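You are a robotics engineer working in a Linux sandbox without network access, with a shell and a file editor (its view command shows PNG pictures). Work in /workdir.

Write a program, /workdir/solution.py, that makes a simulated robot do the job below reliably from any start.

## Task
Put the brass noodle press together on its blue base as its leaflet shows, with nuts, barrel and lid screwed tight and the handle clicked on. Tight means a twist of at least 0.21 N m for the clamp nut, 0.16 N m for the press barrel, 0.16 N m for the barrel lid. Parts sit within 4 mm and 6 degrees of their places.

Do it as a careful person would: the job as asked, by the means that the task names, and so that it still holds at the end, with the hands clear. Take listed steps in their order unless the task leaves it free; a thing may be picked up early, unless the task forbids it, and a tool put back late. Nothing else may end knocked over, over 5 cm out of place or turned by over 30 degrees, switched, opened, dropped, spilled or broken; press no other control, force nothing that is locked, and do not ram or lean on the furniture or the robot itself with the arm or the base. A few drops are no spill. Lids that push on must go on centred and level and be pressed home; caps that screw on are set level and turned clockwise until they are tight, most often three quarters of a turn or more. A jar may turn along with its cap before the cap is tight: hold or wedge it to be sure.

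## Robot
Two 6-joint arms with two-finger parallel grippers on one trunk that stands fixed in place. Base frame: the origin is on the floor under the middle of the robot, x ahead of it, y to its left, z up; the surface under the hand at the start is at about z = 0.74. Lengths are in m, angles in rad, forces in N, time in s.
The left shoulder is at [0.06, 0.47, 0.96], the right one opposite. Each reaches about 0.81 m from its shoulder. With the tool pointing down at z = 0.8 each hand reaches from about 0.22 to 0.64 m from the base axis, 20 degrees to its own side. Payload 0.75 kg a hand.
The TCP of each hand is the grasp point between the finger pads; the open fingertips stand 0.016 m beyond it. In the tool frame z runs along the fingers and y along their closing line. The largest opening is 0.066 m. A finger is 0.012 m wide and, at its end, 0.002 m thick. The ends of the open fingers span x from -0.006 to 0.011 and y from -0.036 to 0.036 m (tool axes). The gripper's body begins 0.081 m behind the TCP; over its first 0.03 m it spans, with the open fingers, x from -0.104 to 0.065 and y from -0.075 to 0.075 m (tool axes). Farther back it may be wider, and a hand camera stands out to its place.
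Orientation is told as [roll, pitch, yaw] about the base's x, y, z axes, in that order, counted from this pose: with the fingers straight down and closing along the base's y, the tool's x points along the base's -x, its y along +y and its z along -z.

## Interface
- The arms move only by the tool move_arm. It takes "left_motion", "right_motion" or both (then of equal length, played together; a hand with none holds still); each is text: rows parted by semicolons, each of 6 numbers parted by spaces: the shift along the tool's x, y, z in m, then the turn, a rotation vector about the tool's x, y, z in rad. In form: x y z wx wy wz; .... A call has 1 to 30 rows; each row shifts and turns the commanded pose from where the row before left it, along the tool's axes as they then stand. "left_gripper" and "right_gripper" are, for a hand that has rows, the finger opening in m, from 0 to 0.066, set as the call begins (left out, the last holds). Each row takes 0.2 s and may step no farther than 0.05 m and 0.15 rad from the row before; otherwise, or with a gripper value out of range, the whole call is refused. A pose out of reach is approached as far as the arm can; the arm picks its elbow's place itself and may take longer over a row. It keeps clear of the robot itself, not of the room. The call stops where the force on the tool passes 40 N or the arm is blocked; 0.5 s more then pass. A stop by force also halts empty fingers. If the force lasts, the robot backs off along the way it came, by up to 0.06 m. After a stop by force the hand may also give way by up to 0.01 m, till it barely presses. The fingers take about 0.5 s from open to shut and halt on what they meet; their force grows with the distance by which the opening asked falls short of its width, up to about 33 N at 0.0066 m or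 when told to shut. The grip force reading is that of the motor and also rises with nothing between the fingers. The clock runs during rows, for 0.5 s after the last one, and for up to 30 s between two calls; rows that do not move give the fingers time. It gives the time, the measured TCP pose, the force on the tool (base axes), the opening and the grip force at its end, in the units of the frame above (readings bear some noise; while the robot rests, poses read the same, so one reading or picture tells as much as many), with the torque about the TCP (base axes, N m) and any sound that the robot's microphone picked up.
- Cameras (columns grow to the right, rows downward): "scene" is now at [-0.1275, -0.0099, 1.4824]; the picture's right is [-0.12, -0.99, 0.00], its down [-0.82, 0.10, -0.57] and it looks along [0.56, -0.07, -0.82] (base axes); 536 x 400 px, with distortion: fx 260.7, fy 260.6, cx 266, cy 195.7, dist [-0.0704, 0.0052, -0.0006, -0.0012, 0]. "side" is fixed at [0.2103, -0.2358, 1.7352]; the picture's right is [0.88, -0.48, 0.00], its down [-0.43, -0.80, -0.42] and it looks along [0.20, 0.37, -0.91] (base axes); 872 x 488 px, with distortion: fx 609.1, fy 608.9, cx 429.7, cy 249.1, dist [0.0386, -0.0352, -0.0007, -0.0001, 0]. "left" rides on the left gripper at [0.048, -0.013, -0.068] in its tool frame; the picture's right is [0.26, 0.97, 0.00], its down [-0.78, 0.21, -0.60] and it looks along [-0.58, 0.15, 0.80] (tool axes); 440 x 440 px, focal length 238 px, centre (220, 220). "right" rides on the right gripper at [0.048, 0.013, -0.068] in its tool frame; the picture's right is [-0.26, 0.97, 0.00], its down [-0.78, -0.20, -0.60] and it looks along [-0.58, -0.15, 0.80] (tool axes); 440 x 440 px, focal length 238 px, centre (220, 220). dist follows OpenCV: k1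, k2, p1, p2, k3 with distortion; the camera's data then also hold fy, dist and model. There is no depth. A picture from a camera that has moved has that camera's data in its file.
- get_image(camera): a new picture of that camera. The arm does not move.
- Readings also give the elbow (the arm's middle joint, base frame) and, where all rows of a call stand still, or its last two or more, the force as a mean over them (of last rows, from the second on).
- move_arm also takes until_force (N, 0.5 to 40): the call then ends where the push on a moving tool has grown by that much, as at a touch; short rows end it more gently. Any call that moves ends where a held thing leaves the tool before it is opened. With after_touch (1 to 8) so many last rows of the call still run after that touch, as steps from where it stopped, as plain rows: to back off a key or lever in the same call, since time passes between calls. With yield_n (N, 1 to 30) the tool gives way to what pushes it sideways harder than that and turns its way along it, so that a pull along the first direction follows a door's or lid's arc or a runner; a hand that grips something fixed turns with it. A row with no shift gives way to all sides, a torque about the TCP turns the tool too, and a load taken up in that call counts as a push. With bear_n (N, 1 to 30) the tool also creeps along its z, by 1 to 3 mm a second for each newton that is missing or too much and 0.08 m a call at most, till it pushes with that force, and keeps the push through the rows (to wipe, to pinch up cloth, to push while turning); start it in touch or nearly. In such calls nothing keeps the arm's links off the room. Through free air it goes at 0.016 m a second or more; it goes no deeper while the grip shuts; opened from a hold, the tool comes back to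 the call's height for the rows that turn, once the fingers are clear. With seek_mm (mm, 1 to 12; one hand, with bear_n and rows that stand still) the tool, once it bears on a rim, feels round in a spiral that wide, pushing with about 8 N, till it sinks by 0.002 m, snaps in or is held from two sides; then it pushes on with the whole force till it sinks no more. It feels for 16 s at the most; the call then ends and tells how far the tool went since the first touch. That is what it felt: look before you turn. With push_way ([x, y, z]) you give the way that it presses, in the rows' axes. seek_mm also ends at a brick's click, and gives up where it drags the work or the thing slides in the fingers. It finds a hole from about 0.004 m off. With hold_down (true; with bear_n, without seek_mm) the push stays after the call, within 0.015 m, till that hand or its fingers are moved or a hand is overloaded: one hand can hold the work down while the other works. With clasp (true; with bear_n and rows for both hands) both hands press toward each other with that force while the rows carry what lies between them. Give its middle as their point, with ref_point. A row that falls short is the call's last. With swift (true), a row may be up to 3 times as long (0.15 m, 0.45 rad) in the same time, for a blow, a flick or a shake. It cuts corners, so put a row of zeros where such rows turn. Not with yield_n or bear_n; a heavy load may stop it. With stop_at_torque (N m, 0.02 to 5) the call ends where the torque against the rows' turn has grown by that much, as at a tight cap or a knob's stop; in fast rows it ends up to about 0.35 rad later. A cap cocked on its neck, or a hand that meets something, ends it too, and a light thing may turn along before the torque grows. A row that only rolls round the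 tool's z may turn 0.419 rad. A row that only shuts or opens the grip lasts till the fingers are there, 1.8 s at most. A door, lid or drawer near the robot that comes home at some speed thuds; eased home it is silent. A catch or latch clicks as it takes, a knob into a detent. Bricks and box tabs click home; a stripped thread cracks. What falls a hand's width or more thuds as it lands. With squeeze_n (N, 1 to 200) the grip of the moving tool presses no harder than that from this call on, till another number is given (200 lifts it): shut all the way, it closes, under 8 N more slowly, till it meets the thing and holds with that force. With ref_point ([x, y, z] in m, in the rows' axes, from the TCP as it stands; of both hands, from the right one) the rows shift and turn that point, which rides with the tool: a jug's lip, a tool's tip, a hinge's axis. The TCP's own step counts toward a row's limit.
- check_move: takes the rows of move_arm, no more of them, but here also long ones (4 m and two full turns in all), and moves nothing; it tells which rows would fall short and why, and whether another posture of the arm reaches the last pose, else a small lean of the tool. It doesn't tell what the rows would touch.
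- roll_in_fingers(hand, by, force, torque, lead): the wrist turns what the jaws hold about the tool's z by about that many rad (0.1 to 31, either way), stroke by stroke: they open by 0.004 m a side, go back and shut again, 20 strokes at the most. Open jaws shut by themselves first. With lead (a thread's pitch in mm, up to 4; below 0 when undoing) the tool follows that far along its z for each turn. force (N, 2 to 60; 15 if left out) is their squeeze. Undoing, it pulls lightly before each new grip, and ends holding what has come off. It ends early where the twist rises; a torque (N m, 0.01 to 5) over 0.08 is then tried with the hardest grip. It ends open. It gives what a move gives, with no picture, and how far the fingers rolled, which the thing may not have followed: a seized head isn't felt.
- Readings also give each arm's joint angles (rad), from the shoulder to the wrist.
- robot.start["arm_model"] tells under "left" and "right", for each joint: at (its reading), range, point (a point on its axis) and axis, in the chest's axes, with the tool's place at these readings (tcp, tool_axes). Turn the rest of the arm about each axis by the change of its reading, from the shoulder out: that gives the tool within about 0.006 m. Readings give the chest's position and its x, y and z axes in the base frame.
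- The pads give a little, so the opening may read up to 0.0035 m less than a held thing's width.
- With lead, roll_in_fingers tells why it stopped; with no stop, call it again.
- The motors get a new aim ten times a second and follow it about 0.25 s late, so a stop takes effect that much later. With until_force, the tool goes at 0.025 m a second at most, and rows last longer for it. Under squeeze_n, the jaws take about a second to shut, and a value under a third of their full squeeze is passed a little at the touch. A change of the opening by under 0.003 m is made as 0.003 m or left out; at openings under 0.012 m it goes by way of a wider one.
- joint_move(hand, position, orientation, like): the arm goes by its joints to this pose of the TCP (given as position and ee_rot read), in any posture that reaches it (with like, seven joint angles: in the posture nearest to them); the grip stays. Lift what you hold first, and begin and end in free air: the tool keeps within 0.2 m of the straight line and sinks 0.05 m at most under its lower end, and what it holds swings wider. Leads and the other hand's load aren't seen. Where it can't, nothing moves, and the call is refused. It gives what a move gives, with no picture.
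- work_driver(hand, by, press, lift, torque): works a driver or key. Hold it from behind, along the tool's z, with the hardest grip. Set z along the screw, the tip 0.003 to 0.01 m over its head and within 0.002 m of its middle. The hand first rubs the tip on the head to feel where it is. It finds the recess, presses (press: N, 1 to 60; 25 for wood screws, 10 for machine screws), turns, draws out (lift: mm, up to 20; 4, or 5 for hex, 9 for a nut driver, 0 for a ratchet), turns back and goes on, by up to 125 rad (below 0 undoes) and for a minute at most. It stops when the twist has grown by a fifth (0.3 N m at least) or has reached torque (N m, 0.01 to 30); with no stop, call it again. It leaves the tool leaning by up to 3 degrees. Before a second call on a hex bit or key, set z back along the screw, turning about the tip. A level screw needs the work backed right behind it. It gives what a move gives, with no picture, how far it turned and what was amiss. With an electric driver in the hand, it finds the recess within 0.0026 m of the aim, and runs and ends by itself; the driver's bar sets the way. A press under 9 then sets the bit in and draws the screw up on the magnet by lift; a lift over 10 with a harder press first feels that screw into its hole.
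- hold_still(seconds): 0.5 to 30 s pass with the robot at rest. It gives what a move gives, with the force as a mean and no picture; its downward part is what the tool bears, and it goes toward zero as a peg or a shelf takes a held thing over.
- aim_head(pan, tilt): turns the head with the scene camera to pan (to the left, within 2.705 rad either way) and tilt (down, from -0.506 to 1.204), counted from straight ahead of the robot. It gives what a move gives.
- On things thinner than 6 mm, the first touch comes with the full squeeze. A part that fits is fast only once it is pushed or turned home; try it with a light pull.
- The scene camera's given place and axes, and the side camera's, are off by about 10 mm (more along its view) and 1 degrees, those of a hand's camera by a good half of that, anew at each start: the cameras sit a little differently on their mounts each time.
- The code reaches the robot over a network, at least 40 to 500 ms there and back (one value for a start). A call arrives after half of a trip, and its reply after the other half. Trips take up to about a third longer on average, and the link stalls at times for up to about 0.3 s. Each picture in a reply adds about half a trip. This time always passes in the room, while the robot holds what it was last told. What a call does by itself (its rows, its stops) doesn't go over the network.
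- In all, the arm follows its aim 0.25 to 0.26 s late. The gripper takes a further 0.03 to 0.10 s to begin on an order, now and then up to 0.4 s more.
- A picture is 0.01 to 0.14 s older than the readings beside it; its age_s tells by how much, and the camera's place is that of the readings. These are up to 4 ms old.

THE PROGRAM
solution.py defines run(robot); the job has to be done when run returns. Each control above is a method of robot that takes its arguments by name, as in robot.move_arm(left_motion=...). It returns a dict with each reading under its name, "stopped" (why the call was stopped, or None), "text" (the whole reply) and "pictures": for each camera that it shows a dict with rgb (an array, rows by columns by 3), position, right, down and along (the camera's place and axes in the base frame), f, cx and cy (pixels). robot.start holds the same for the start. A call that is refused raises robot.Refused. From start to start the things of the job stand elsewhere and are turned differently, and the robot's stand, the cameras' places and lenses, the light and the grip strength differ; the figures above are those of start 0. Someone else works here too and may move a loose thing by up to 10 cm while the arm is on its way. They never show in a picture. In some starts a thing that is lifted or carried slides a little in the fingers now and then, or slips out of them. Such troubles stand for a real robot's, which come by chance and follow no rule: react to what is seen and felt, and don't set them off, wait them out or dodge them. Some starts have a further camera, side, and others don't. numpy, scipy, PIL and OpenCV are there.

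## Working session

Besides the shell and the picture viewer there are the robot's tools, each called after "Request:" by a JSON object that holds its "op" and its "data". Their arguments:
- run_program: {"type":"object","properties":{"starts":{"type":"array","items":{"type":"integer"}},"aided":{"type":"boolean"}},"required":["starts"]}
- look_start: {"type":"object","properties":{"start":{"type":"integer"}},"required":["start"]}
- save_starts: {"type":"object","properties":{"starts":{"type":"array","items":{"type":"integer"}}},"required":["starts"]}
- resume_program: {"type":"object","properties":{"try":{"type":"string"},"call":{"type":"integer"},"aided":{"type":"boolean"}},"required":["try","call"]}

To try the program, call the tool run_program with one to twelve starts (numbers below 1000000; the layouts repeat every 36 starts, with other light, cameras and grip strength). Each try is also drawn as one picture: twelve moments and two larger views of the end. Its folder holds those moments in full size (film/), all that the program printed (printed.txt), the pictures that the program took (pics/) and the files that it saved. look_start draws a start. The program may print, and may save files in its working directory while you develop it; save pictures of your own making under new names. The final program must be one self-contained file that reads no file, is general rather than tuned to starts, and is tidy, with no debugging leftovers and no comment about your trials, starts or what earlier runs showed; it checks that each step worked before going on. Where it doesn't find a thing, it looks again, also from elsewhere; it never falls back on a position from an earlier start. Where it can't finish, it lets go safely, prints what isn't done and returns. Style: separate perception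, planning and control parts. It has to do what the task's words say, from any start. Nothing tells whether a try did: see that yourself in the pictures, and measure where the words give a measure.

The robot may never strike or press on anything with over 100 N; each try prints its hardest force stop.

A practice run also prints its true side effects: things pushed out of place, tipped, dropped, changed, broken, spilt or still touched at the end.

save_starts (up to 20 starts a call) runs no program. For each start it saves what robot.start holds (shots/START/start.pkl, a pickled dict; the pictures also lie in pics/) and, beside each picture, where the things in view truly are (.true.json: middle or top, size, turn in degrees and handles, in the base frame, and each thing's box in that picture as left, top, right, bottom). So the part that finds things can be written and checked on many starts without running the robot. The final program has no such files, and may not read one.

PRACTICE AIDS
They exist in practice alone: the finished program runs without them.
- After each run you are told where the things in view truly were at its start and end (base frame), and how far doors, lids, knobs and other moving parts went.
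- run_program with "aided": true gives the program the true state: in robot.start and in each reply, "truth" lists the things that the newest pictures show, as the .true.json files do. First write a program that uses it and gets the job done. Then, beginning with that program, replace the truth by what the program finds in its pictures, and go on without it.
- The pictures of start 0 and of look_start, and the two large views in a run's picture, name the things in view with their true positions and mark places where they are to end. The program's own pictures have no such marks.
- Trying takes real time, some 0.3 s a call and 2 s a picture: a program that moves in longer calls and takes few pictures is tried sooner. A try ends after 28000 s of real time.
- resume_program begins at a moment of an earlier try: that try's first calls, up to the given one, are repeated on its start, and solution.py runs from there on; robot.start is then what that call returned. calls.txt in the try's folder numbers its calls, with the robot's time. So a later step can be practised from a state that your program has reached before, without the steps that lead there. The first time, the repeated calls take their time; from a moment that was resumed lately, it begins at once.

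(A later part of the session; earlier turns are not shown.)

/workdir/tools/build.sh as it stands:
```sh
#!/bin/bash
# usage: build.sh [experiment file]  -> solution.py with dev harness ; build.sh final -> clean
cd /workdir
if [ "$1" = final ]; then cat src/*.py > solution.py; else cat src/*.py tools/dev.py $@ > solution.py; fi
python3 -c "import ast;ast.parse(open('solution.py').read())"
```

```bash
cd /workdir && cat src/f_handling.py; cat exp/full.py tools/dev.py
```

```text
# ======================================================================================
# Control: taking, carrying and putting down
# ======================================================================================

PARKED = np.array([0.15, -0.5, 1.75, 0.0, 1.75, 0.0])


class Handler:
    def __init__(self, link, finder, planner):
        self.world, self.link, self.finder, self.planner = link.world, link, finder, planner
        self.arms = {hand: Arm(hand, link) for hand in HANDS}
        self.grasps = dict.fromkeys(HANDS)
        self.attempt = None

    def held_by(self, arm):
        return next((t for t in self.world.known() if t.parent is arm.model), None)

    def expect(self, arm, finished):
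        """Checks that a motion ran to its end, and that the hand still has what it carries."""
        held = self.held_by(arm)
        if held and (self.link.stopped_by("left the tool") or arm.opening < self.grasps[arm.name].width - 0.008):
            self.lose(held)
        if not finished:
            raise Trouble("the %s hand was stopped" % arm.name)

    def lose(self, thing, how="slipped out of the fingers"):
        T = thing.pose()
        self.world.put(thing, shifted(self.planner.rest_like(thing, T), np.r_[T[:2, 3], TABLE]), on_table_spread(0.01))
        thing.missed = True
        raise Trouble("the %s %s" % (thing.name, how))

    def travel(self, arm, joints, opening=None):
        held = self.held_by(arm)
        points, room = gripper_points(max(arm.opening, opening or 0))
        if held:
            cargo = held.shape.outline(held.local)[::2]
            points, room = np.vstack([points, cargo]), np.r_[room, np.zeros(len(cargo))]
        far = norm((forward(arm.name, joints) - forward(arm.name, arm.joints))[:2, 3]) > 0.04
        lowest = TABLE + (0.16 if far and not held else 0)
        path = self.planner.route(arm.model, joints, (points, room), self.planner.obstacles(held), lowest)
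        self.expect(arm, arm.follow(path, grip=opening))

    def rise(self, arm, height):
        way = UP if self.held_by(arm) else withdrawal(arm.pose())
        steps = np.linspace(0, height, int(height / 0.012) + 2)[1:]
        self.expect(arm, arm.follow([self.planner.displaced(arm.model, arm.joints, way * step) for step in steps]))

    def park(self, arm):
        if np.abs(arm.joints - PARKED).max() > 0.1:
            self.travel(arm, PARKED)

    def use(self, hand):
        """The arm of a hand, with the other one out of its way."""
        for other in self.arms.values():
            if other.name != hand.name:
                self.park(other)
        return self.arms[hand.name]

    def look(self, arm):
        view = arm.look()
        self.finder.follow(view)
        held = self.held_by(arm)
        if held and self.finder.is_absent(view, held):
            self.lose(held)
        return view

    def look_at_press(self, arm):
        view = self.look(arm)
        if self.world["base"].missed:
            raise Trouble("the base is not where it was")
        return view

    def approach(self, move, height):
        """Brings the open hand over the thing of a move; returns the arm."""
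        arm, thing = self.use(move.hand), move.start.thing
        tool = move.start.stance(move.hand, move.grasp).tool
        thing.local = spun(thing.local, heading((inverse(thing.pose()) @ tool @ inverse(move.grasp.tool))[:3, 0]))
        before, self.attempt = thing.place, (move.hand, tool)
        self.travel(arm, arm.model.joints_to_reach(withdrawn(tool, height)), move.grasp.opening)
        self.grasps[arm.name] = move.grasp
        self.look(arm)
        if thing.missed or self.world["base"].missed or norm(thing.place - before) > 0.008:
            raise Trouble("the %s is not where it was" % thing.name)
        return arm

    def take_hold(self, arm, thing, tool):
        """Lowers the open fingers round a thing and shuts them."""
        height = (arm.pose() - tool)[:3, 3] @ withdrawal(tool)
        if height > 5 * MM:
            arm.settle(withdrawn(tool, height), 1.5 * MM, PINCH, tries=2)
            self.expect(arm, arm.move(withdrawn(tool, 1.5 * MM), step=0.007))
        arm.settle(tool, 0.8 * MM, PINCH, tries=3)
        if arm.pose()[2, 3] > tool[2, 3] + 4 * MM:
            raise Trouble("the fingers came down on something at the %s" % thing.name)
        if not -0.0055 < arm.grip(0) - self.grasps[arm.name].width < 0.003:
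            raise Trouble("the %s is not between the fingers" % thing.name)

    def pick(self, move):
        thing, grasp = move.start.thing, move.grasp
        arm = self.approach(move, APPROACH)
        self.take_hold(arm, thing, thing.pose() @ grasp.tool)
        local = inverse(arm.pose()) @ thing.pose()
        local[1, 3] -= apply(local @ grasp.tool, PINCH)[1]
        self.world.put(thing, arm.pose() @ local, IN_HAND_SPREAD, arm.model)
        self.rise(arm, 0.03)
        self.look(arm)
        return arm

    def stance_with(self, arm, place):
        """The pose that the held thing is to take at a place, and the stance for it, as it lies in the hand."""
        for grasp in (self.grasps[arm.name].as_held(place.thing), self.grasps[arm.name]):
            stance = place.stance(arm.model, grasp)
            if stance.cost < np.inf:
                self.attempt = (arm.model, stance.tool)
                return stance.tool @ inverse(grasp.tool), stance
        raise Trouble("the %s lies badly in the hand" % place.thing.name)

    def let_go(self, arm):
        arm.relax()
        arm.grip(self.grasps[arm.name].opening)

    def put_down(self, arm, place):
        thing = place.thing
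        T, _ = self.stance_with(arm, place)

        def tool(height):
            at = T @ inverse(thing.local)
            tips = apply(at, finger_points(arm.opening, 1).tolist() + finger_points(arm.opening, -1).tolist())
            return raised(at, height + max(0, TABLE - tips[:, 2].min()))

        self.travel(arm, arm.model.joints_to_reach(tool(0.025)))
        self.look(arm)
        self.expect(arm, arm.move(tool(0.004), step=0.007))
        self.expect(arm, arm.push([tool(0.002), tool(0)], 2))
        self.world.put(thing, T, on_table_spread(2.5 * MM, 3 * DEG))
        self.let_go(arm)
        self.rise(arm, APPROACH)
        self.look(arm)

    def set_down_here(self, arm, thing):
        """Lowers a held thing until it meets something, and leaves it there."""
        for _ in range(12):
            if not arm.move(raised(arm.pose(), -0.025), step=0.005, free=False, until_force=12) or arm.bears():
                break
        self.world.put(thing, thing.pose(), SEATED_SPREAD)
        thing.missed = True

    def recover(self, last_resort=False):
        """After a trouble: puts down what a hand holds, and leaves both hands open and clear."""
        self.planner.failed += [self.attempt] if self.attempt else []
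        self.attempt = None
        for arm in self.arms.values():
            held, grasp = self.held_by(arm), self.grasps[arm.name]
            if held and not last_resort:
                over_seat = self.planner.seat_place(held)
                near = norm((held.place - over_seat.T[:3, 3])[:2]) < 0.03
                self.rise(arm, max(0.01, near * (over_seat.T[2, 3] + over_seat.rise - held.place[2])))
                self.put_down(arm, self.planner.way_down(held, arm.model, grasp.as_held(held)))
            elif grasp:
                if held:
                    self.set_down_here(arm, held)
                if arm.opening < grasp.opening - 3 * MM or arm.bears():
                    self.let_go(arm)
                if arm.pose()[2, 3] < TABLE + 0.3:
                    self.rise(arm, APPROACH)


# ======================================================================================
# Control: seating, screwing and clicking the parts
# ======================================================================================

TURN_STEP = 0.11
STOP_TORQUE = 0.3
FIRM_READING = 0.45


class Fitter(Handler):
    def height_of(self, part):
        return part.place[2] - self.world["base"].place[2]

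    def is_seated(self, part):
        return part.known and part.parent is self.world["base"]

    def pin(self, part, height):
        """Takes it that a part sits squarely on its seat at this height, and that the press may have slid."""
        base, lean = self.world["base"], 0.5 * MM / part.shape.radius
        spread = np.r_[lean / 2, lean / 2, 0.4 * DEG, 0.7 * MM, 0.7 * MM, 0.8 * MM]
        self.world.put(part, self.planner.centred_pose(part.name, height), spread, base)
        self.world.loosen(base, on_table_spread(1.2 * MM, 0.7 * DEG))

    def insert(self, arm, place):
        """Lowers the held part onto its seat and keeps hold of it; returns the stance that it has there."""
        part, seat, base = place.thing, place.seat, self.world["base"]
        T, stance = self.stance_with(arm, place)
        turn = pose(base.pose()[:3, :3].T @ T[:3, :3])

        def tool(guide, height, aside=(0, 0)):
            return shifted(self.planner.centred_pose(part.name, height, guide), np.r_[aside, 0]) @ turn @ inverse(part.local)

        height, guide = seat.gates[0]
        self.travel(arm, arm.model.joints_to_reach(tool(guide, height + 0.015)))
        self.look_at_press(arm)
        self._check_hold(arm, part, tool(guide, seat.rests), tool(guide, height))
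        for height, guide in seat.gates:
            self._pass_gate(arm, part, functools.partial(tool, guide), height, max(seat.rests, height - 0.007))
        way = np.arange(self.height_of(part), seat.rests, -0.004)
        self.expect(arm, arm.push([tool(guide, h) for h in np.r_[way, seat.rests]], 3))
        self._work_down(arm, part, functools.partial(tool, guide), seat.rests + 3 * MM)
        self.world.put(part, tool(guide, seat.rests) @ part.local, SEATED_SPREAD, base)
        self.world.loosen(base, on_table_spread(1.2 * MM, 0.7 * DEG))
        return stance

    def _check_hold(self, arm, part, *tools):
        """Makes sure that the hand, holding a part as it does now, can take these poses."""
        body, obstacles = gripper_points(arm.opening), self.planner.obstacles(part)
        for T in tools:
            joints = arm.model.joints_to_reach(T)
            if not within_limits(joints) or joints[2] < 0.42 or self.planner.clearance(arm.model, joints, body, obstacles) < -3 * MM:
                raise Trouble("the %s lies badly in the hand" % part.name)

    def _pass_gate(self, arm, part, tool, gate, below):
        """Takes a part from over a rim to the height `below` it."""
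        self.expect(arm, arm.move(tool(gate + 4 * MM), step=0.005))
        arm.settle(tool(gate + 3 * MM), 0.8 * MM, part.local[:3, 3], tries=2)
        self.look_at_press(arm)
        if arm.bears() and self.height_of(part) > gate + 8 * MM:
            raise Trouble("the %s meets something over its seat" % part.name)
        arm.settle(tool(gate + 3 * MM), 0.5 * MM, part.local[:3, 3], tries=4)
        self.expect(arm, arm.push([tool(h) for h in np.linspace(gate + 3 * MM, below, 6)], 1.5))
        self._work_down(arm, part, tool, (gate + below) / 2)

    def _work_down(self, arm, part, tool, through):
        """Sees to it that a part has sunk under a height, or so nearly that it will drop onto its seat."""
        seat = SEATS[part.name]
        if self.height_of(part) > through:
            self.look_at_press(arm)
        if self.height_of(part) > through and not self._wiggle(arm, part, tool, through):
            if self.height_of(part) > seat.rests + 2 * MM + seat.drop:
                raise Trouble("the %s does not go onto its seat" % part.name)

    def _wiggle(self, arm, part, tool, through):
        """Bears lightly on a part and moves it round in widening circles until it sinks under a height."""
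        for radius in (1.0 * MM, 2.0 * MM, 3.0 * MM, 4.0 * MM):
            for half in (0, np.pi):
                angles = half + np.arange(1, 7) * np.pi / 6
                self.expect(arm, arm.push([tool(through - MM, (radius * np.cos(a), radius * np.sin(a))) for a in angles], 3))
                if self.height_of(part) < through:
                    return True
        return False

    def _arc(self, part, tool, angle):
        """Tool poses that turn a part clockwise by an angle and follow its thread."""
        seat, middle = SEATS[part.name], self.planner.centred_pose(part.name, 0)[:3, 3]
        spare = max(0.0, self.height_of(part) - seat.home)
        return [shifted(pose(rot_z(-a)) @ shifted(tool, -middle), middle - UP * min(spare, seat.pitch * a / (2 * np.pi)))
                for a in np.linspace(0, angle, int(abs(angle) / TURN_STEP) + 2)]

    def _turn(self, arm, part, tool, angle):
        """Turns the gripped part and lets go; returns the tool poses passed, and whether the part resisted."""
        arc = self._arc(part, tool, angle)
        finished = arm.push(arc[1:], 2, stop_at_torque=STOP_TORQUE if angle > 0 else 1.0)
        resisted = self.link.stopped_by("torque") or finished and angle > 0 and arm.twist() > FIRM_READING
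        if not finished:
            if not resisted:
                raise Trouble("the hand was stopped in turning the %s" % part.name)
            arc = arc[:1 + int(np.argmin([norm(twist_between(arm.pose(), T)[:3]) for T in arc]))]
        self.let_go(arm)
        self.pin(part, self.height_of(part) + arc[-1][2, 3] - arc[0][2, 3])
        return arc, resisted

    def start_thread(self, arm, part, stroke):
        """Gives a part that is still in the fingers its first turn."""
        self._turn(arm, part, arm.pose(), max(stroke, SPIN_STEP))

    def screw_home(self, part):
        """Turns a seated part stroke by stroke until, right down on its seat, it has twice stopped the hand."""
        seat, move = SEATS[part.name], self.planner.hold_in_place(part)
        stance = move.start.stance(move.hand, move.grasp)
        arm = self.approach(move, move.start.rise)
        pinch = apply(move.grasp.tool, PINCH)
        in_seat = inverse(move.start.T) @ stance.tool

        def tool():
            return self.planner.centred_pose(part.name, self.height_of(part)) @ in_seat

        turned, stops = 0.0, 0
        while turned < 2 * np.pi * ((seat.rests - seat.home) / seat.pitch + 2.5):
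            self.take_hold(arm, part, shifted(tool(), apply(part.pose(), pinch) - apply(tool(), PINCH)))
            arc, resisted = self._turn(arm, part, tool(), min(stance.stroke, 1.2) if stops else stance.stroke)
            turned += TURN_STEP * len(arc)
            stops = stops + 1 if resisted else 0
            self.expect(arm, arm.follow([arm.model.joints_to_reach(T) for T in arc[::-1]]))
            view = self.look_at_press(arm)
            if stops or part.match < 0.35:
                self.check_seat([view], part)
            if stops >= 2:
                if self.height_of(part) < (seat.rests + 2 * seat.home) / 3 + 0.7 * MM:
                    return self.rise(arm, APPROACH)
                self._back_off(arm, part, tool, stance.stroke, turned + np.pi)
                raise Trouble("the %s jammed on its thread" % part.name)
        self.inspect(arm, part)
        if self.height_of(part) > seat.rests - MM:
            self.world.put(part, part.pose(), SEATED_SPREAD)
        raise Trouble("the %s does not get tight" % part.name)

    def _back_off(self, arm, part, tool, stroke, angle):
        """Undoes a part that has started crooked."""
        for _ in range(int(angle / stroke) + 1):
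            arc = self._arc(part, tool(), stroke)
            self.expect(arm, arm.follow([arm.model.joints_to_reach(T) for T in arc]))
            self.take_hold(arm, part, arc[-1])
            self._turn(arm, part, arc[-1], -stroke)
            self.look(arm)

    def click_home(self, arm, part):
        """Presses the gripped part down, harder and harder, until it snaps in."""
        seat, tool, self.link.sounds = SEATS[part.name], arm.pose(), ""
        for force in (6, 10, 14, 18, 22, 26, 30):
            height = min(arm.pose()[2, 3], tool[2, 3]) - 1.5 * MM
            finished = arm.push([raised(tool, height - tool[2, 3])] * 2, force)
            if "snap" in self.link.sounds or not finished or tool[2, 3] - arm.pose()[2, 3] > seat.rests - seat.home + 4 * MM:
                break
        part.local[2, 3] = seat.home if "snap" in self.link.sounds else seat.rests

    def inspect(self, arm, part):
        self.rise(arm, 0.02)
        self.check_seat([self.look_at_press(arm)], part)

    def check_seat(self, views, part):
        """Checks that a part sits on its seat; one on a thread may still be somewhat askew."""
        seat = SEATS[part.name]
        if not self.finder.find_seated(views, part, *self.planner.seated_poses(part.name)):
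            self.lose(part, "is not on its seat")
        aside, lean, high = (7 * MM, 15 * DEG, 6 * MM) if seat.pitch else (2.8 * MM, 4 * DEG, 2.5 * MM)
        turned = abs(wrap(heading(part.local[:3, 0]), part.shape.period)) if part.shape.period else 0.0
        if (norm((self.planner.centred_pose(part.name, 0)[:3, 3] - part.place)[:2]) > aside or turned > 4 * DEG
                or angle_between(part.local[:3, 2], UP) > lean or self.height_of(part) > seat.rests + high):
            self.world.put(part, part.pose(), SEATED_SPREAD)
            raise Trouble("the %s sits askew" % part.name)
REPLAY = ()
def trace(job, r):
    W = job.world; depth = [0]
    def brief(x):
        if isinstance(x, (Thing, Arm, HandModel)): return x.name
        if isinstance(x, Move): return 'move(%s %s c%.1f tilt%.0f%s)' % (x.start.thing.name, x.hand.name, x.cost, angle_between(x.start.stance(x.hand, x.grasp).tool[:3, 2], -UP) / DEG, '' if not x.goal else ' ->seat' if x.goal.seat else ' ->%s %s' % (x.goal.T[:2, 3].round(3), 'up' if is_upright(x.goal.T) else 'lying'))
        if isinstance(x, float): return '%.4g' % x
        return ''
    def state(arm, part=None):
        h = arm.name; t = job.fitter.held_by(arm) or part; s = 'w%.1f F%s M%.2f' % (arm.opening / MM, np.round(r.last[h + '_contact_force']).astype(int), r.last[h + '_torque'][2])
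        if t and t.known and W['base'].known:
            T = inverse(W['base'].pose()) @ t.pose(); s += ' %s%s lean%s' % (t.name, (T[:3, 3] / MM).round(1), (T[:2, 2] / DEG).round(1))
        return s
    def wrap_(obj, name):
        f = getattr(obj, name)
        def g(*a, **k):
            arm = next((x for x in a if isinstance(x, Arm)), None); part = next((x for x in a if isinstance(x, Thing)), None)
            log('%d t%.0f' % (r.n, r.last['time_s']), ' ' * depth[0] + name, *filter(None, map(brief, a)), state(arm, part) if arm and name in ('_wiggle', 'let_go') else ''); depth[0] += 1; t0 = _time.process_time()
            try: out = f(*a, **k)
            except Trouble as e: log('%d' % r.n, ' ' * depth[0], 'TROUBLE in', name, e, state(arm, part) if arm else ''); raise
            finally: depth[0] -= 1
            if name == '_turn': log('      turned %.0f' % (len(out[0]) * TURN_STEP / DEG), 'RESISTED' * bool(out[1]))
            elif arm and name in ('insert', '_pass_gate', '_wiggle', 'inspect', 'click_home', 'put_down'): log('      after', name, state(arm, part))
            elif name == 'check_seat': log('      seat', state(job.fitter.arms['left'], part).split('M')[-1], '%.2f' % part.match)
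            if name in ('survey', 'find_missing') and _time.process_time() - t0 > .5: log('      things', '; '.join('%s %s%s' % (t.name, t.shape.middle(t.pose()).round(3), '' if is_upright(t.pose()) else 'L') for t in W.known()), 'cpu %.0f' % (_time.process_time() - t0))
            return out
        setattr(obj, name, g)
    for n in ('survey', 'find_missing', 'fit', 'find_on_press', 'clear_hands'): wrap_(job, n)
    for n in ('pick', 'put_down', 'insert', '_pass_gate', '_wiggle', '_turn', 'screw_home', '_back_off', 'check_seat', 'click_home', 'inspect', 'let_go', 'approach'): wrap_(job.fitter, n)
    sh = W.shift_hand
    def sh2(view, by): log('          SHIFT HAND', (by / MM).round(1)); sh(view, by)
    W.shift_hand = sh2
    follow = job.finder.follow
    def f2(view):
        c0 = view.camera.copy(); before = {t: t.local.copy() for t in job.finder.parts()}; follow(view); d = twist_between(c0, view.camera); s = ''
        for t, L in before.items():
            e = twist_between(L, t.local)
            if t.seen > 40 or t.missed or t.held: s += ' %s%s%.2f' % (t.name[:2] + t.name[3:][-1:] * (t.kind == 'nut'), '!MISSED' if t.missed else '*' if t.held else ':', t.match) + ('(%.1fmm %.1fdeg)' % (norm(e[3:]) / MM, norm(e[:3]) / DEG) if norm(e[3:]) > 1.5 * MM or norm(e[:3]) > 2 * DEG else '')
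        log('%d        look %s %.1fdeg %.1fmm%s' % (r.n, view.hand.name[0], norm(d[:3]) / DEG, norm(d[3:]) / MM, s))
        if OVERLAY: cv2.imwrite(OVERLAY + 'ov%04d.jpg' % r.n, overlay(W, view))
    job.finder.follow = f2
OVERLAY = './'
def run(robot):
    global LOG
    LOG = open('dev.txt', 'w'); r = DevRobot(robot, *REPLAY); job = Job(r); trace(job, r); job.run(); log('END', r.n, r.last['time_s'], 'cpu', _time.process_time())


# ---- development harness (not part of the final program) ----
import pickle as _pickle, glob as _glob, time as _time, os as _os


def load_log(folder, pictures=True):
    """The recorded calls of a try, with pictures."""
    f = open(folder + '/log.pkl', 'rb'); first = _pickle.load(f)
    if isinstance(first, tuple): start, calls = first[:2]
    else:
        start, calls = first, []
        while True:
            try: calls.append(_pickle.load(f))
            except EOFError: break
    if pictures:
        for name, kw, reply in calls: decode(reply)
    return start, calls


def decode(reply):
    for cam, pic in (reply.get('pictures') or {}).items():
        if 'png' in pic: pic['rgb'] = cv2.imdecode(pic.pop('png'), 1)
    return reply


LOG = None
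def log(*a):
    if LOG: print(*a, file=LOG, flush=True)


class DevRobot:
    def __init__(self, robot, replay=None, upto=0):
        self.robot = robot; self.n = 0; self.queue = []; self.last = None
        self.Refused = robot.Refused if robot else RuntimeError
        if replay:
            self.start, calls = load_log(replay, False); self.queue = calls[:upto] if upto else calls
        else: self.start = robot.start
        self.file = open('log.pkl', 'wb') if robot else None
        self.keep(dict(self.start)); self.last = self.start

    def keep(self, what):
        if self.file: _pickle.dump(what, self.file); self.file.flush()

    def __getattr__(self, name):
        def call(**kw):
            if self.queue:
                n, k, reply = self.queue.pop(0); self.keep((n, k, reply)); reply = decode(reply)
                if n != name: raise SystemExit(f'replay mismatch at call {self.n+1}: {n} was {name}')
            elif self.robot is None: raise SystemExit('end of log')
            else:
                reply = dict(getattr(self.robot, name)(**kw)); keep = dict(reply)
                if reply.get('pictures'):
                    keep['pictures'] = {c: {**{k: v for k, v in p.items() if k != 'rgb'}, 'png': cv2.imencode('.png', np.asarray(p['rgb']))[1]} for c, p in reply['pictures'].items()}
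                self.keep((name, kw, keep))
            self.n += 1
            if 'time_s' in reply and name != 'get_image': self.last = reply
            for l in reply['text'].split('\n'):
                k = l.split(':')[0]
                if (k not in reply or isinstance(reply[k], str)) and 'mean force' not in k and l != 'taken': log(f'   !! [{self.n}] {l[:200]}')
            return reply
        return call


def overlay(world, view, things=None, z=1):
    im = cv2.resize(view.rgb[..., ::-1], None, fx=z, fy=z, interpolation=cv2.INTER_CUBIC)
    im = (255 * (im / 255.) ** .8).astype(np.uint8)
    for t in things or world.known():
        e = world.visible_edges(view, t.shape, t.pose(), t)
        if not len(e): continue
        loc = moved_edges(inverse(view.camera), e); uv, n, _ = view.trace(loc[:, :3], loc[:, 3:6])
        k = view.sees(uv) & (loc[:, 2] > .02)
        if not k.any(): continue
        _, w = view.match(uv[k], n[k], 1.)
        for u, ww in zip(uv[k], w):
            cv2.circle(im, tuple(np.round(((u + .5) * z - .5) * 8).astype(int)), 5, (0, 255, 0) if ww > .3 else (0, 0, 255), -1, cv2.LINE_AA, 3)
    return im


np.set_printoptions(precision=4, suppress=True, linewidth=200)
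TRUE_NAMES = {'base': 'press base', 'dish': 'enamel dish', 'bridge': 'press bridge', 'die': 'pierced die', 'barrel': 'press barrel', 'plunger': 'plunger', 'lid': 'barrel lid', 'handle': 'cross handle'}


def true_poses(things):
    """name -> pose, from a truth list."""
    out = {}; back = {v: k for k, v in TRUE_NAMES.items()}; back.update({'pot stand': 'stand', 'press leaflet': 'leaflet', 'flame spreader': 'spreader', 'filler cap': 'cap', 'wick knob': 'knob'})
    for t in things:
        n = back.get(t['name'])
        if t['name'] == 'clamp nut': n = 'nut 2' if 'nut 1' in out else 'nut 1'
        if n is None: continue
        R = rot_z(t['yaw'] * DEG) @ rot_y(t['tilt'] * DEG)
        out[n] = pose(R, np.array(t['centre']) - R[:, 2] * t['size'][2] / 2)
        if t['tilt'] < 3 and t['foot_top_z'][0] < .7415: out[n][2, 3] = TABLE
    return out


def shot(n):
    import json
    start = _pickle.load(open('/workdir/shots/%d/start.pkl' % n, 'rb')); things = []
    for f in _glob.glob('/workdir/shots/%d/pics/*.true.json' % n):
        d = json.load(open(f))
        for t in (d if isinstance(d, list) else d['things']):
            if not any(u['name'] == t['name'] and norm(np.array(u['centre']) - t['centre']) < .005 for u in things): things.append(t)
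    return start, true_poses(things)
```

```bash
cd /workdir && tools/build.sh exp/full.py && cat tools/p2.py | head -60 && (timeout 500 python3 tools/p2.py 18 8 10 > v/p2a.txt 2>&1 & timeout 500 python3 tools/p2.py 35 0 14 > v/p2b.txt 2>&1; wait; cat v/p2a.txt v/p2b.txt | cut -c1-220)
```

```text
import glob,sys,time
exec(''.join(open(f).read() for f in sorted(glob.glob('/workdir/src/[a-d]*.py')))+open('/workdir/tools/dev.py').read())
for n in map(int,sys.argv[1:]):
    start,P=shot(n); t0=time.time()
    P={**_pickle.load(open('/workdir/v/leaf.pkl','rb')).get(n,{}),**P}
    if 'leaflet' not in P: P['leaflet']=pose(rot_z(-np.pi/2),(max([P['base'][0,3]+.2]+[P[k][0,3]+.15 for k in PARTS if abs(P[k][1,3]-P['base'][1,3]-.04)<.23]),P['base'][1,3]+.04,TABLE))
    W=World(start,list(P)); pl=Planner(W); out=[]
    for k,T in P.items(): W.put(W[k],T,on_table_spread(.001))
    ex=P['stand'][0,3]-.245 if 'stand' in P else min(P[k][0,3] for k in PARTS if k in P)-.05; ly=max(P[k][1,3] for k in PARTS if k in P)+.07
    W.table=cv2.convexHull(np.float32([(ex,ly),(ex,-.6),(.9,-.6),(.9,ly)]))
    for name,seat in SEATS.items():
        if name not in P: out.append(name+' ?'); continue
        t=W[name]; s=name[:3]+' '
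        try:
            for k in range(7):
                m=pl.next_move(t,2.5+2*k); st=m.start.stance(m.hand,m.grasp); g=m.goal.stance(m.hand,m.grasp)
                s+='%s%.0f'%(m.hand.name[0],m.cost)+('' if is_upright(m.goal.T) else 'L')
                W.put(m.goal.thing,m.goal.T,on_table_spread(.001))
                if m.goal.thing is not t: s+='(%s)'%m.goal.thing.name
                if m.goal.T[2,3]>TABLE+.01 and is_upright(m.goal.T): break
                s+='>'
            s+=' t%.0f'%(angle_between(g.tool[:3,2],-UP)/DEG)
            if seat.pitch: h=pl.hold_in_place(t); s+=' s%.0f/%.0f'%(g.stroke/DEG,h.start.stance(h.hand,h.grasp).stroke/DEG)
        except Trouble as e:
            s+='FAIL'; here=Place(pl,t,t.pose()); se=pl.seat_place(t)
            f=lambda p,ly:[(h.name[0],round(angle_between(p.stance(h,g).tool[:3,2],-UP)/DEG),round(p.stance(h,g).cost,1)) for h in W.hands.values() for g in grasps_for(t.kind,ly) if p.stance(h,g).cost<np.inf]
            print('   ',n,name,'at',t.place,'axis',t.pose()[:3,2],'leaf',P['leaflet'][:2,3],'here',f(here,not is_upright(here.T))[:8],'seat',f(se,False)[:8],'spots',len(pl.free_spots(t,t.place,[np.eye(4)])))
        W.put(t,pl.seat_pose(name,seat.home),on_table_spread(.001)); out.append(s)
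    print(n,'%.0fs'%(time.time()-t0),' | '.join(out),flush=True)
18 70s dis r0(nut 2)>l1>r1 t23 | bri l1>r2 t30 | nut r5 t38 s70/140 | nut r9 t45 s40/40 | die r2 t23 | bar r7>r4 t38 s90/90 | plu r4 t38 | lid r5 t45 s80/90 | han r3 t38
8 25s dis l3L(barrel)>l2 t30 | bri l4 t38 | nut r4 t30 s80/120 | nut r0 t8 s260/320 | die r1 t15 | bar l1L>l5>r2 t23 s100/120 | plu r2 t30 | lid r3 t30 s100/120 | han r3 t30
10 38s dis l2 t30 | bri l5 t45 | nut r2 t23 s100/120 | nut l3 t23 s90/110 | die r2 t23 | bar r0L>r5>r5 t38 s80/90 | plu r4 t38 | lid r6 t45 s80/90 | han r5 t45
35 47s dis l2 t30 | bri l5 t45 | nut r1>l3 t23 s90/110 | nut l0>r5 t38 s70/80 | die r5 t45 | bar r6>l5 t45 s80/80 | plu l5 t45 | lid r0>l7 t45 s60/70 | han r0>l5 t45
0 26s dis l0 t0 | bri l1 t15 | nut l0 t0 s330/330 | nut l4 t30 s80/100 | die r5 t38 | bar r1L>r5>l2 t23 s110/130 | plu l2 t30 | lid r0>l3 t30 s110/120 | han r7 t45
14 37s dis l0 t0 | bri l1 t8 | nut r0>l0 t0 s320/320 | nut l3 t30 s90/110 | die l1 t8 | bar r0L>l5>l2 t15 s110/130 | plu l1 t23 | lid r0>l3 t30 s120/130 | han l3 t38
```

Request:
{"op": "run_program", "data": {"starts": [126,116,118,122,143]}}

```text
start 126: the program ran to its end; ended at 1899 s after 1110 calls; force stops 0; side effects: none; picture: runs/020_start126/film.png
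truly, at the start (base frame, m): press base middle [0.591, -0.086, 0.794], turned 7.0 degrees; enamel dish middle [0.627, 0.149, 0.755], turned -163.0 degrees; press bridge middle [0.424, 0.123, 0.748], turned -78.0 degrees; pierced die middle [0.427, -0.146, 0.748], turned 169.0 degrees; plunger middle [0.562, -0.201, 0.803], turned 76.0 degrees; clamp nut middle [0.521, 0.032, 0.747], turned 78.0 degrees; clamp nut middle [0.426, -0.08, 0.747], turned 82.0 degrees; press barrel middle [0.675, -0.219, 0.767], turned -173.0 degrees; barrel lid middle [0.466, -0.227, 0.749], turned 76.0 degrees; cross handle middle [0.472, -0.32, 0.754], turned 25.0 degrees; flame spreader middle [0.425, -0.415, 0.754], turned -90.0 degrees
truly, at the end (base frame, m): press base middle [0.589, -0.091, 0.794], turned 4.0 degrees; enamel dish middle [0.588, -0.09, 0.772], turned 169.0 degrees; press bridge middle [0.588, -0.092, 0.833], turned -176.0 degrees; pierced die middle [0.588, -0.092, 0.843], turned -147.0 degrees; plunger middle [0.588, -0.091, 0.914], turned 121.0 degrees; clamp nut middle [0.666, -0.086, 0.842], turned 110.0 degrees; clamp nut middle [0.511, -0.096, 0.842], turned -179.0 degrees; press barrel middle [0.588, -0.092, 0.884], turned -60.0 degrees; barrel lid middle [0.588, -0.092, 0.93], turned -8.0 degrees; cross handle middle [0.588, -0.091, 0.979], turned -177.0 degrees; pot stand middle [0.585, -0.48, 0.811], turned -90.0 degrees; flame spreader middle [0.425, -0.415, 0.754], turned -90.0 degrees; filler cap middle [0.425, -0.5, 0.748], turned 90.0 degrees; wick knob middle [0.425, -0.575, 0.749], turned 90.0 degrees
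Once more, since the fingers came down on something at the nut 2.
Once more, since the fingers came down on something at the nut 2.
Once more, since the fingers came down on something at the nut 2.
The press is put together.

start 116: the program ran to its end; ended at 1522 s after 793 calls; force stops 1, the hardest at 48 N; side effects: none; picture: runs/020_start116/film.png
truly, at the start (base frame, m): press base middle [0.497, -0.054, 0.794], turned -84.0 degrees; enamel dish middle [0.564, 0.249, 0.755], turned 99.0 degrees; press bridge middle [0.399, 0.185, 0.748], turned -137.0 degrees; pierced die middle [0.596, -0.289, 0.748], turned 160.0 degrees; plunger middle [0.649, -0.166, 0.803], turned -75.0 degrees; clamp nut middle [0.509, -0.212, 0.747], turned 126.0 degrees; clamp nut middle [0.354, 0.03, 0.747], turned -124.0 degrees; press barrel middle [0.627, 0.036, 0.767], turned -76.0 degrees; barrel lid middle [0.401, -0.25, 0.749], turned -13.0 degrees; cross handle middle [0.333, -0.11, 0.754], turned -111.0 degrees; flame spreader middle [0.375, -0.415, 0.754], turned -90.0 degrees; pot stand middle [0.535, -0.48, 0.811], turned -90.0 degrees; filler cap middle [0.375, -0.5, 0.748], turned 90.0 degrees; wick knob middle [0.375, -0.575, 0.749], turned 90.0 degrees
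truly, at the end (base frame, m): press base middle [0.491, -0.059, 0.794], turned -88.0 degrees; enamel dish middle [0.491, -0.058, 0.772], turned 4.0 degrees; press bridge middle [0.49, -0.058, 0.833], turned -88.0 degrees; pierced die middle [0.49, -0.059, 0.843], turned -178.0 degrees; plunger middle [0.489, -0.058, 0.914], turned -39.0 degrees; clamp nut middle [0.488, 0.019, 0.842], turned 71.0 degrees; clamp nut middle [0.493, -0.137, 0.842], turned -124.0 degrees; press barrel middle [0.49, -0.058, 0.884], turned -160.0 degrees; barrel lid middle [0.49, -0.058, 0.93], turned 106.0 degrees; cross handle middle [0.489, -0.058, 0.979], turned 94.0 degrees; pot stand middle [0.535, -0.48, 0.811], turned -90.0 degrees; flame spreader middle [0.375, -0.415, 0.754], turned -90.0 degrees; filler cap middle [0.375, -0.5, 0.748], turned 90.0 degrees; wick knob middle [0.375, -0.575, 0.749], turned 90.0 degrees
Once more, since the hand was stopped in turning the nut 1.
Once more, since the plunger sits askew.
Once more, since the plunger is not where it was.
The press is put together.

start 118: the program ran to its end; ended at 1674 s after 874 calls; force stops 0; side effects: none; picture: runs/020_start118/film.png
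truly, at the start (base frame, m): press base middle [0.548, -0.023, 0.794], turned 102.0 degrees; enamel dish middle [0.515, 0.206, 0.755], turned -160.0 degrees; press bridge middle [0.373, 0.17, 0.748], turned -87.0 degrees; pierced die middle [0.393, -0.004, 0.748], turned -100.0 degrees; plunger middle [0.517, -0.323, 0.803], turned 170.0 degrees; clamp nut middle [0.454, -0.303, 0.747], turned 115.0 degrees; clamp nut middle [0.324, 0.025, 0.747], turned -133.0 degrees; press barrel middle [0.624, -0.257, 0.767], turned 70.0 degrees; barrel lid middle [0.424, -0.232, 0.749], turned 161.0 degrees; cross handle middle [0.394, -0.104, 0.754], turned -3.0 degrees; flame spreader middle [0.375, -0.415, 0.754], turned -90.0 degrees; pot stand middle [0.535, -0.48, 0.811], turned -90.0 degrees; filler cap middle [0.375, -0.5, 0.748], turned 90.0 degrees; press leaflet middle [0.753, 0.037, 0.873], turned -93.0 degrees; wick knob middle [0.375, -0.575, 0.749], turned 90.0 degrees
truly, at the end (base frame, m): press base middle [0.548, -0.024, 0.794], turned 102.0 degrees; enamel dish middle [0.547, -0.023, 0.772], turned 111.0 degrees; press bridge middle [0.548, -0.025, 0.833], turned -78.0 degrees; pierced die middle [0.548, -0.024, 0.843], turned -38.0 degrees; plunger middle [0.548, -0.025, 0.914], turned -65.0 degrees; clamp nut middle [0.565, -0.1, 0.842], turned -142.0 degrees; clamp nut middle [0.532, 0.052, 0.842], turned -134.0 degrees; press barrel middle [0.548, -0.025, 0.884], turned 140.0 degrees; barrel lid middle [0.548, -0.025, 0.93], turned 86.0 degrees; cross handle middle [0.548, -0.025, 0.979], turned -80.0 degrees; pot stand middle [0.535, -0.48, 0.811], turned -90.0 degrees; flame spreader middle [0.375, -0.415, 0.754], turned -90.0 degrees; filler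 cap middle [0.375, -0.5, 0.748], turned 90.0 degrees; wick knob middle [0.375, -0.575, 0.749], turned 90.0 degrees
Once more, since the nut 2 does not go onto its seat.
Once more, since the hand was stopped in turning the barrel.
The press is put together.

start 122: the program ran to its end; ended at 1854 s after 927 calls; force stops 0; side effects: none; picture: runs/020_start122/film.png
truly, at the start (base frame, m): press base middle [0.505, 0.091, 0.794], turned -84.0 degrees; enamel dish middle [0.491, 0.301, 0.755], turned -175.0 degrees; press bridge middle [0.349, 0.226, 0.748], turned 77.0 degrees; pierced die middle [0.353, 0.008, 0.748], turned -49.0 degrees; plunger middle [0.415, -0.057, 0.803], turned 98.0 degrees; clamp nut middle [0.443, -0.144, 0.747], turned -121.0 degrees; clamp nut middle [0.368, 0.072, 0.747], turned 114.0 degrees; press barrel middle [0.557, -0.091, 0.767], turned 128.0 degrees; barrel lid middle [0.582, -0.2, 0.749], turned -175.0 degrees; cross handle middle [0.315, -0.171, 0.754], turned 104.0 degrees; flame spreader middle [0.325, -0.315, 0.754], turned -90.0 degrees; pot stand middle [0.485, -0.38, 0.811], turned -90.0 degrees; filler cap middle [0.325, -0.4, 0.748], turned 90.0 degrees; wick knob middle [0.325, -0.475, 0.749], turned 90.0 degrees
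truly, at the end (base frame, m): press base middle [0.5, 0.093, 0.794], turned -83.0 degrees; enamel dish middle [0.5, 0.093, 0.772], turned 155.0 degrees; press bridge middle [0.499, 0.093, 0.833], turned -83.0 degrees; pierced die middle [0.499, 0.094, 0.843], turned -42.0 degrees; plunger middle [0.5, 0.094, 0.914], turned 106.0 degrees; clamp nut middle [0.509, 0.015, 0.842], turned 140.0 degrees; clamp nut middle [0.491, 0.17, 0.842], turned -89.0 degrees; press barrel middle [0.499, 0.093, 0.884], turned 159.0 degrees; barrel lid middle [0.499, 0.093, 0.93], turned -60.0 degrees; cross handle middle [0.5, 0.094, 0.979], turned 96.0 degrees; pot stand middle [0.485, -0.38, 0.811], turned -90.0 degrees; filler cap middle [0.325, -0.4, 0.748], turned 90.0 degrees; wick knob middle [0.325, -0.475, 0.749], turned 90.0 degrees; flame spreader middle [0.325, -0.315, 0.754], turned -90.0 degrees
Once more, since the dish is not where it was.
Once more, since the hand was stopped in turning the nut 2.
Once more, since the lid does not go onto its seat.
Once more, since the lid does not go onto its seat.
Once more, since the handle sits askew.
Once more, since the base is not where it was.
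The press is put together.

start 143: the program ran to its end; ended at 2886 s after 1397 calls; force stops 0; side effects: none; picture: runs/020_start143/film.png
truly, at the start (base frame, m): press base middle [0.583, 0.03, 0.794], turned -83.0 degrees; enamel dish middle [0.555, 0.243, 0.755], turned -159.0 degrees; press bridge middle [0.399, 0.063, 0.748], turned 47.0 degrees; pierced die middle [0.403, -0.148, 0.748], turned 44.0 degrees; plunger middle [0.471, -0.082, 0.803], turned 166.0 degrees; clamp nut middle [0.635, -0.146, 0.747], turned 140.0 degrees; clamp nut middle [0.45, 0.227, 0.747], turned -76.0 degrees; press barrel middle [0.64, -0.297, 0.767], turned 99.0 degrees; barrel lid middle [0.538, -0.161, 0.749], turned -151.0 degrees; cross handle middle [0.382, -0.261, 0.754], turned -1.0 degrees; flame spreader middle [0.375, -0.415, 0.754], turned -90.0 degrees; pot stand middle [0.535, -0.48, 0.811], turned -90.0 degrees
truly, at the end (base frame, m): press base middle [0.573, 0.036, 0.794], turned -88.0 degrees; enamel dish middle [0.572, 0.036, 0.772], turned -154.0 degrees; press bridge middle [0.572, 0.037, 0.833], turned 91.0 degrees; pierced die middle [0.573, 0.036, 0.843], turned -63.0 degrees; plunger middle [0.572, 0.037, 0.914], turned -79.0 degrees; clamp nut middle [0.57, 0.114, 0.842], turned 137.0 degrees; clamp nut middle [0.575, -0.042, 0.842], turned -69.0 degrees; press barrel middle [0.572, 0.037, 0.884], turned -33.0 degrees; barrel lid middle [0.572, 0.037, 0.93], turned -59.0 degrees; cross handle middle [0.572, 0.037, 0.979], turned -177.0 degrees; pot stand middle [0.535, -0.48, 0.811], turned -90.0 degrees; flame spreader middle [0.375, -0.415, 0.754], turned -90.0 degrees; filler cap middle [0.375, -0.5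, 0.748], turned 90.0 degrees; wick knob middle [0.375, -0.575, 0.749], turned 90.0 degrees
Once more, since the handle sits askew.
Once more, since the base is not where it was.
Once more, since the handle is not to be found.
Once more, since the handle is not to be found.
Once more, since the handle is not to be found.
Once more, since the handle is not to be found.
Once more, since the handle is not to be found.
Once more, since the handle is not to be found.
Once more, since the handle is not to be found.
Once more, since the handle is not to be found.
Once more, since the handle is not to be found.
Given up, since the handle is not to be found. Not done: handle.
```

```bash
cd /workdir && grep -n "fit handle" runs/020_start143/dev.txt | head -3; awk '/fit handle/{f=1} f' runs/020_start143/dev.txt | head -90 | cut -c1-200
```

```text
552:999 t1858 fit handle 
587:1056 t1977 fit handle 
610:1083 t2026 fit handle 
999 t1858 fit handle 
999 t1858  find_missing 
999 t1858  pick move(handle right c0.0 tilt0 ->[ 0.37  -0.099] up) 
999 t1858   approach move(handle right c0.0 tilt0 ->[ 0.37  -0.099] up) 0.035 
1003        look r 0.1deg 0.8mm ha:0.62
1012        look r 0.0deg 0.0mm ha*0.69
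1012 t1899  put_down right 
1014        look r 0.2deg 0.8mm ba:0.70(1.6mm 0.3deg) di:0.81 ha*0.70
1016 t1907   let_go right w26.7 F[-2 -3  7] M0.06
1020        look r 0.1deg 0.6mm ba:0.70 di:0.81 ha:0.58
      after put_down w45.9 F[ 0  0 -5] M0.05
1020 t1911  find_missing 
1020 t1911  pick move(handle left c4.9 tilt45 ->seat) 
1020 t1911   approach move(handle left c4.9 tilt45 ->seat) 0.035 
1025        look l 0.1deg 0.6mm ha:0.50
1032        look l 0.0deg 0.0mm ha*0.52
1032 t1939  insert left 
1034        look l 0.2deg 0.9mm nu1:0.66 pl:0.40 li:0.69 ha*0.57
1034 t1946   _pass_gate left handle 0.2375 0.2305 
1038        look l 0.0deg 0.4mm nu1:0.74 pl:0.48 li:0.68 ha*0.58
      after _pass_gate w26.4 F[ 18 -13   3] M0.03 handle[  0.8   0.5 227.7] lean[-0.6 -0.6]
      after insert w26.4 F[ 7 -5  7] M0.02
1044 t1959  click_home left handle 
   !! [1047] heard: snap
      after click_home w26.4 F[-2  0 11] M-0.03 handle[ -0.2  -1.9 225. ] lean[0. 0.]
1047 t1962  let_go left w26.4 F[-2  0 11] M-0.03
1049 t1965  inspect left handle 
1051        look l 0.1deg 0.1mm nu1:0.66 pl:0.26 li:0.68 ha:0.55(0.5mm 4.1deg)
1051 t1966   check_seat handle 
1051     TROUBLE in check_seat the handle sits askew 
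1051    TROUBLE in inspect the handle sits askew w46.5 F[-15  12  -3] M-0.08 handle[ -0.1  -1.7 225.3] lean[ 0.1 -0.1]
1051   TROUBLE in fit the handle sits askew 
1051 t1966 clear_hands 
1054        look l 0.6deg 1.5mm ba:0.52(2.4mm 0.3deg) di:0.60 br:0.59 nu1:0.59 nu2:0.47 ba:0.61 pl:0.53 li:0.65 ha:0.55(0.2mm 2.1deg)
1056        look l 0.3deg 1.0mm ba:0.66 di:0.68 br:0.58 nu1:0.59 nu2:0.36 ba:0.67 li:0.63 ha:0.63(0.4mm 2.6deg)
1056 t1977 fit handle 
1056 t1977  find_missing 
1056 t1977  pick move(handle left c6.2 tilt45 ->seat) 
1056 t1977   approach move(handle left c6.2 tilt45 ->seat) 0.035 
1058        look l 0.3deg 0.9mm ba:0.70 di:0.73 br:0.70 li:0.66 ha:0.75
1066        look l 0.1deg 0.4mm ba:0.48 li:0.66 ha*0.43(1.0mm 2.1deg)
1066 t1994  insert left 
1068        look l 0.1deg 0.5mm ba:0.63 li:0.65 ha*0.41
1068 t1997   _pass_gate left handle 0.2375 0.2305 
1072        look l 0.0deg 0.1mm ba!MISSED0.63 br:0.81 li:0.73 ha*0.43
1072     TROUBLE in _pass_gate the base is not where it was w26.4 F[-5  2 -8] M0.04 handle[ -0.2  -0.8 239.5] lean[ 0.1 -0.3]
1072    TROUBLE in insert the base is not where it was w26.4 F[-5  2 -8] M0.04 handle[ -0.2  -0.8 239.5] lean[ 0.1 -0.3]
1072   TROUBLE in fit the base is not where it was 
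1072 t2002 clear_hands 
1073 t2004  put_down left 
   !! [1074] stopped in row 16 (left hand): the arm was blocked; the commanded pose is now the measured one
1074    TROUBLE in put_down the left hand was stopped w26.7 F[-8 -5 -7] M0.10 handle[ 54.9  20.2 276.9] lean[ 2.7 -1.8]
1075 t2009  put_down left 
   !! [1076] stopped in row 8 (left hand): the held thing left the tool; the commanded pose is now the measured one
1076    TROUBLE in put_down the handle slipped out of the fingers w0.0 F[ 5 -3  1] M-0.04
1076 t2012  let_go left w0.0 F[ 5 -3  1] M-0.04
1081        look l 0.6deg 2.0mm ba!MISSED0.57(2.3mm 0.4deg) di:0.67 br:0.44 nu1:0.40 nu2:0.45 ba:0.65 pl:0.28 li:0.62 ha!MISSED0.43
1083        look l 0.3deg 1.1mm ba!MISSED0.69 di:0.45 br:0.55 nu1:0.63 nu2:0.42 ba:0.65 pl:0.29 li:0.63 ha!MISSED0.43
1083 t2026 fit handle 
1083 t2026  find_missing 
1085        look l 0.2deg 0.6mm ba!MISSED0.69 di:0.46 br:0.56 nu1:0.66 nu2:0.40 ba:0.68 pl:0.34 li:0.70 ha!MISSED0.43
1087        look l 0.2deg 0.6mm ba!MISSED0.69 di:0.49 br:0.68 nu1:0.62 nu2:0.40 ba:0.63 pl:0.27 li:0.57 ha!MISSED0.43
1089        look l 0.3deg 0.5mm ba!MISSED0.69 di:0.59 br:0.71 nu1:0.62 nu2:0.47 ba:0.69 li:0.72 ha!MISSED0.43
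1091        look l 0.4deg 1.0mm ba:0.56 di:0.50 br:0.72 nu2:0.45
1093        look l 0.2deg 0.6mm ba:0.58 di:0.57 br:0.61 nu2:0.53 ba:0.64 pl:0.18 li:0.61
1095        look l 0.2deg 1.0mm ba:0.75 br:0.74 nu2:0.36 ba:0.67
1095 t2053   find_on_press handle 
1100        look r 0.2deg 0.5mm ba:0.77
1102        look r 0.0deg 0.0mm
1104        look r 0.2deg 1.4mm ba:0.66 di:0.53 br:0.57 nu1:0.50 nu2:0.57 ba:0.63 pl:0.38 li:0.72
1106        look r 0.1deg 0.1mm ba:0.79
1108        look r 0.2deg 1.2mm ba:0.61 di:0.57 br:0.70 nu1:0.51
1110        look r 0.2deg 1.1mm ba:0.70 di:0.58 br:0.66 nu1:0.53 nu2:0.54 ba:0.64 pl:0.40 li:0.61
1115        look l 0.1deg 0.4mm ba:0.67 di:0.58 br:0.68 nu2:0.60 ba:0.69
1117        look l 0.4deg 1.2mm ba:0.74 br:0.67 nu2:0.34 ba:0.68 pl:0.19 li:0.51
1119        look l 0.2deg 0.7mm ba:0.67
1121        look l 0.0deg 0.0mm
1123        look l 0.3deg 0.8mm ba:0.64 di:0.51 br:0.64 nu1:0.59 nu2:0.53 ba:0.65 pl:0.51 li:0.57
1125        look l 0.1deg 0.1mm ba:0.72
1125    TROUBLE in find_missing the handle is not to be found 
1125   TROUBLE in fit the handle is not to be found 
1125 t2140 clear_hands 
1126 t2144 fit handle 
1126 t2144  find_missing 
1130        look r 0.1deg 0.5mm ba:0.79
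1132        look r 0.0deg 0.0mm
1134        look r 0.2deg 1.2mm ba:0.66 di:0.55 br:0.56 nu1:0.49 nu2:0.54 ba:0.65 pl:0.46 li:0.68
1136        look r 0.1deg 0.1mm ba:0.79
1138        look r 0.3deg 1.3mm ba:0.60 di:0.60 br:0.70 nu1:0.48 ba:0.71
1140        look r 0.2deg 1.4mm ba:0.72 di:0.59 br:0.66 nu1:0.55 nu2:0.48 ba:0.66 pl:0.32 li:0.61
```

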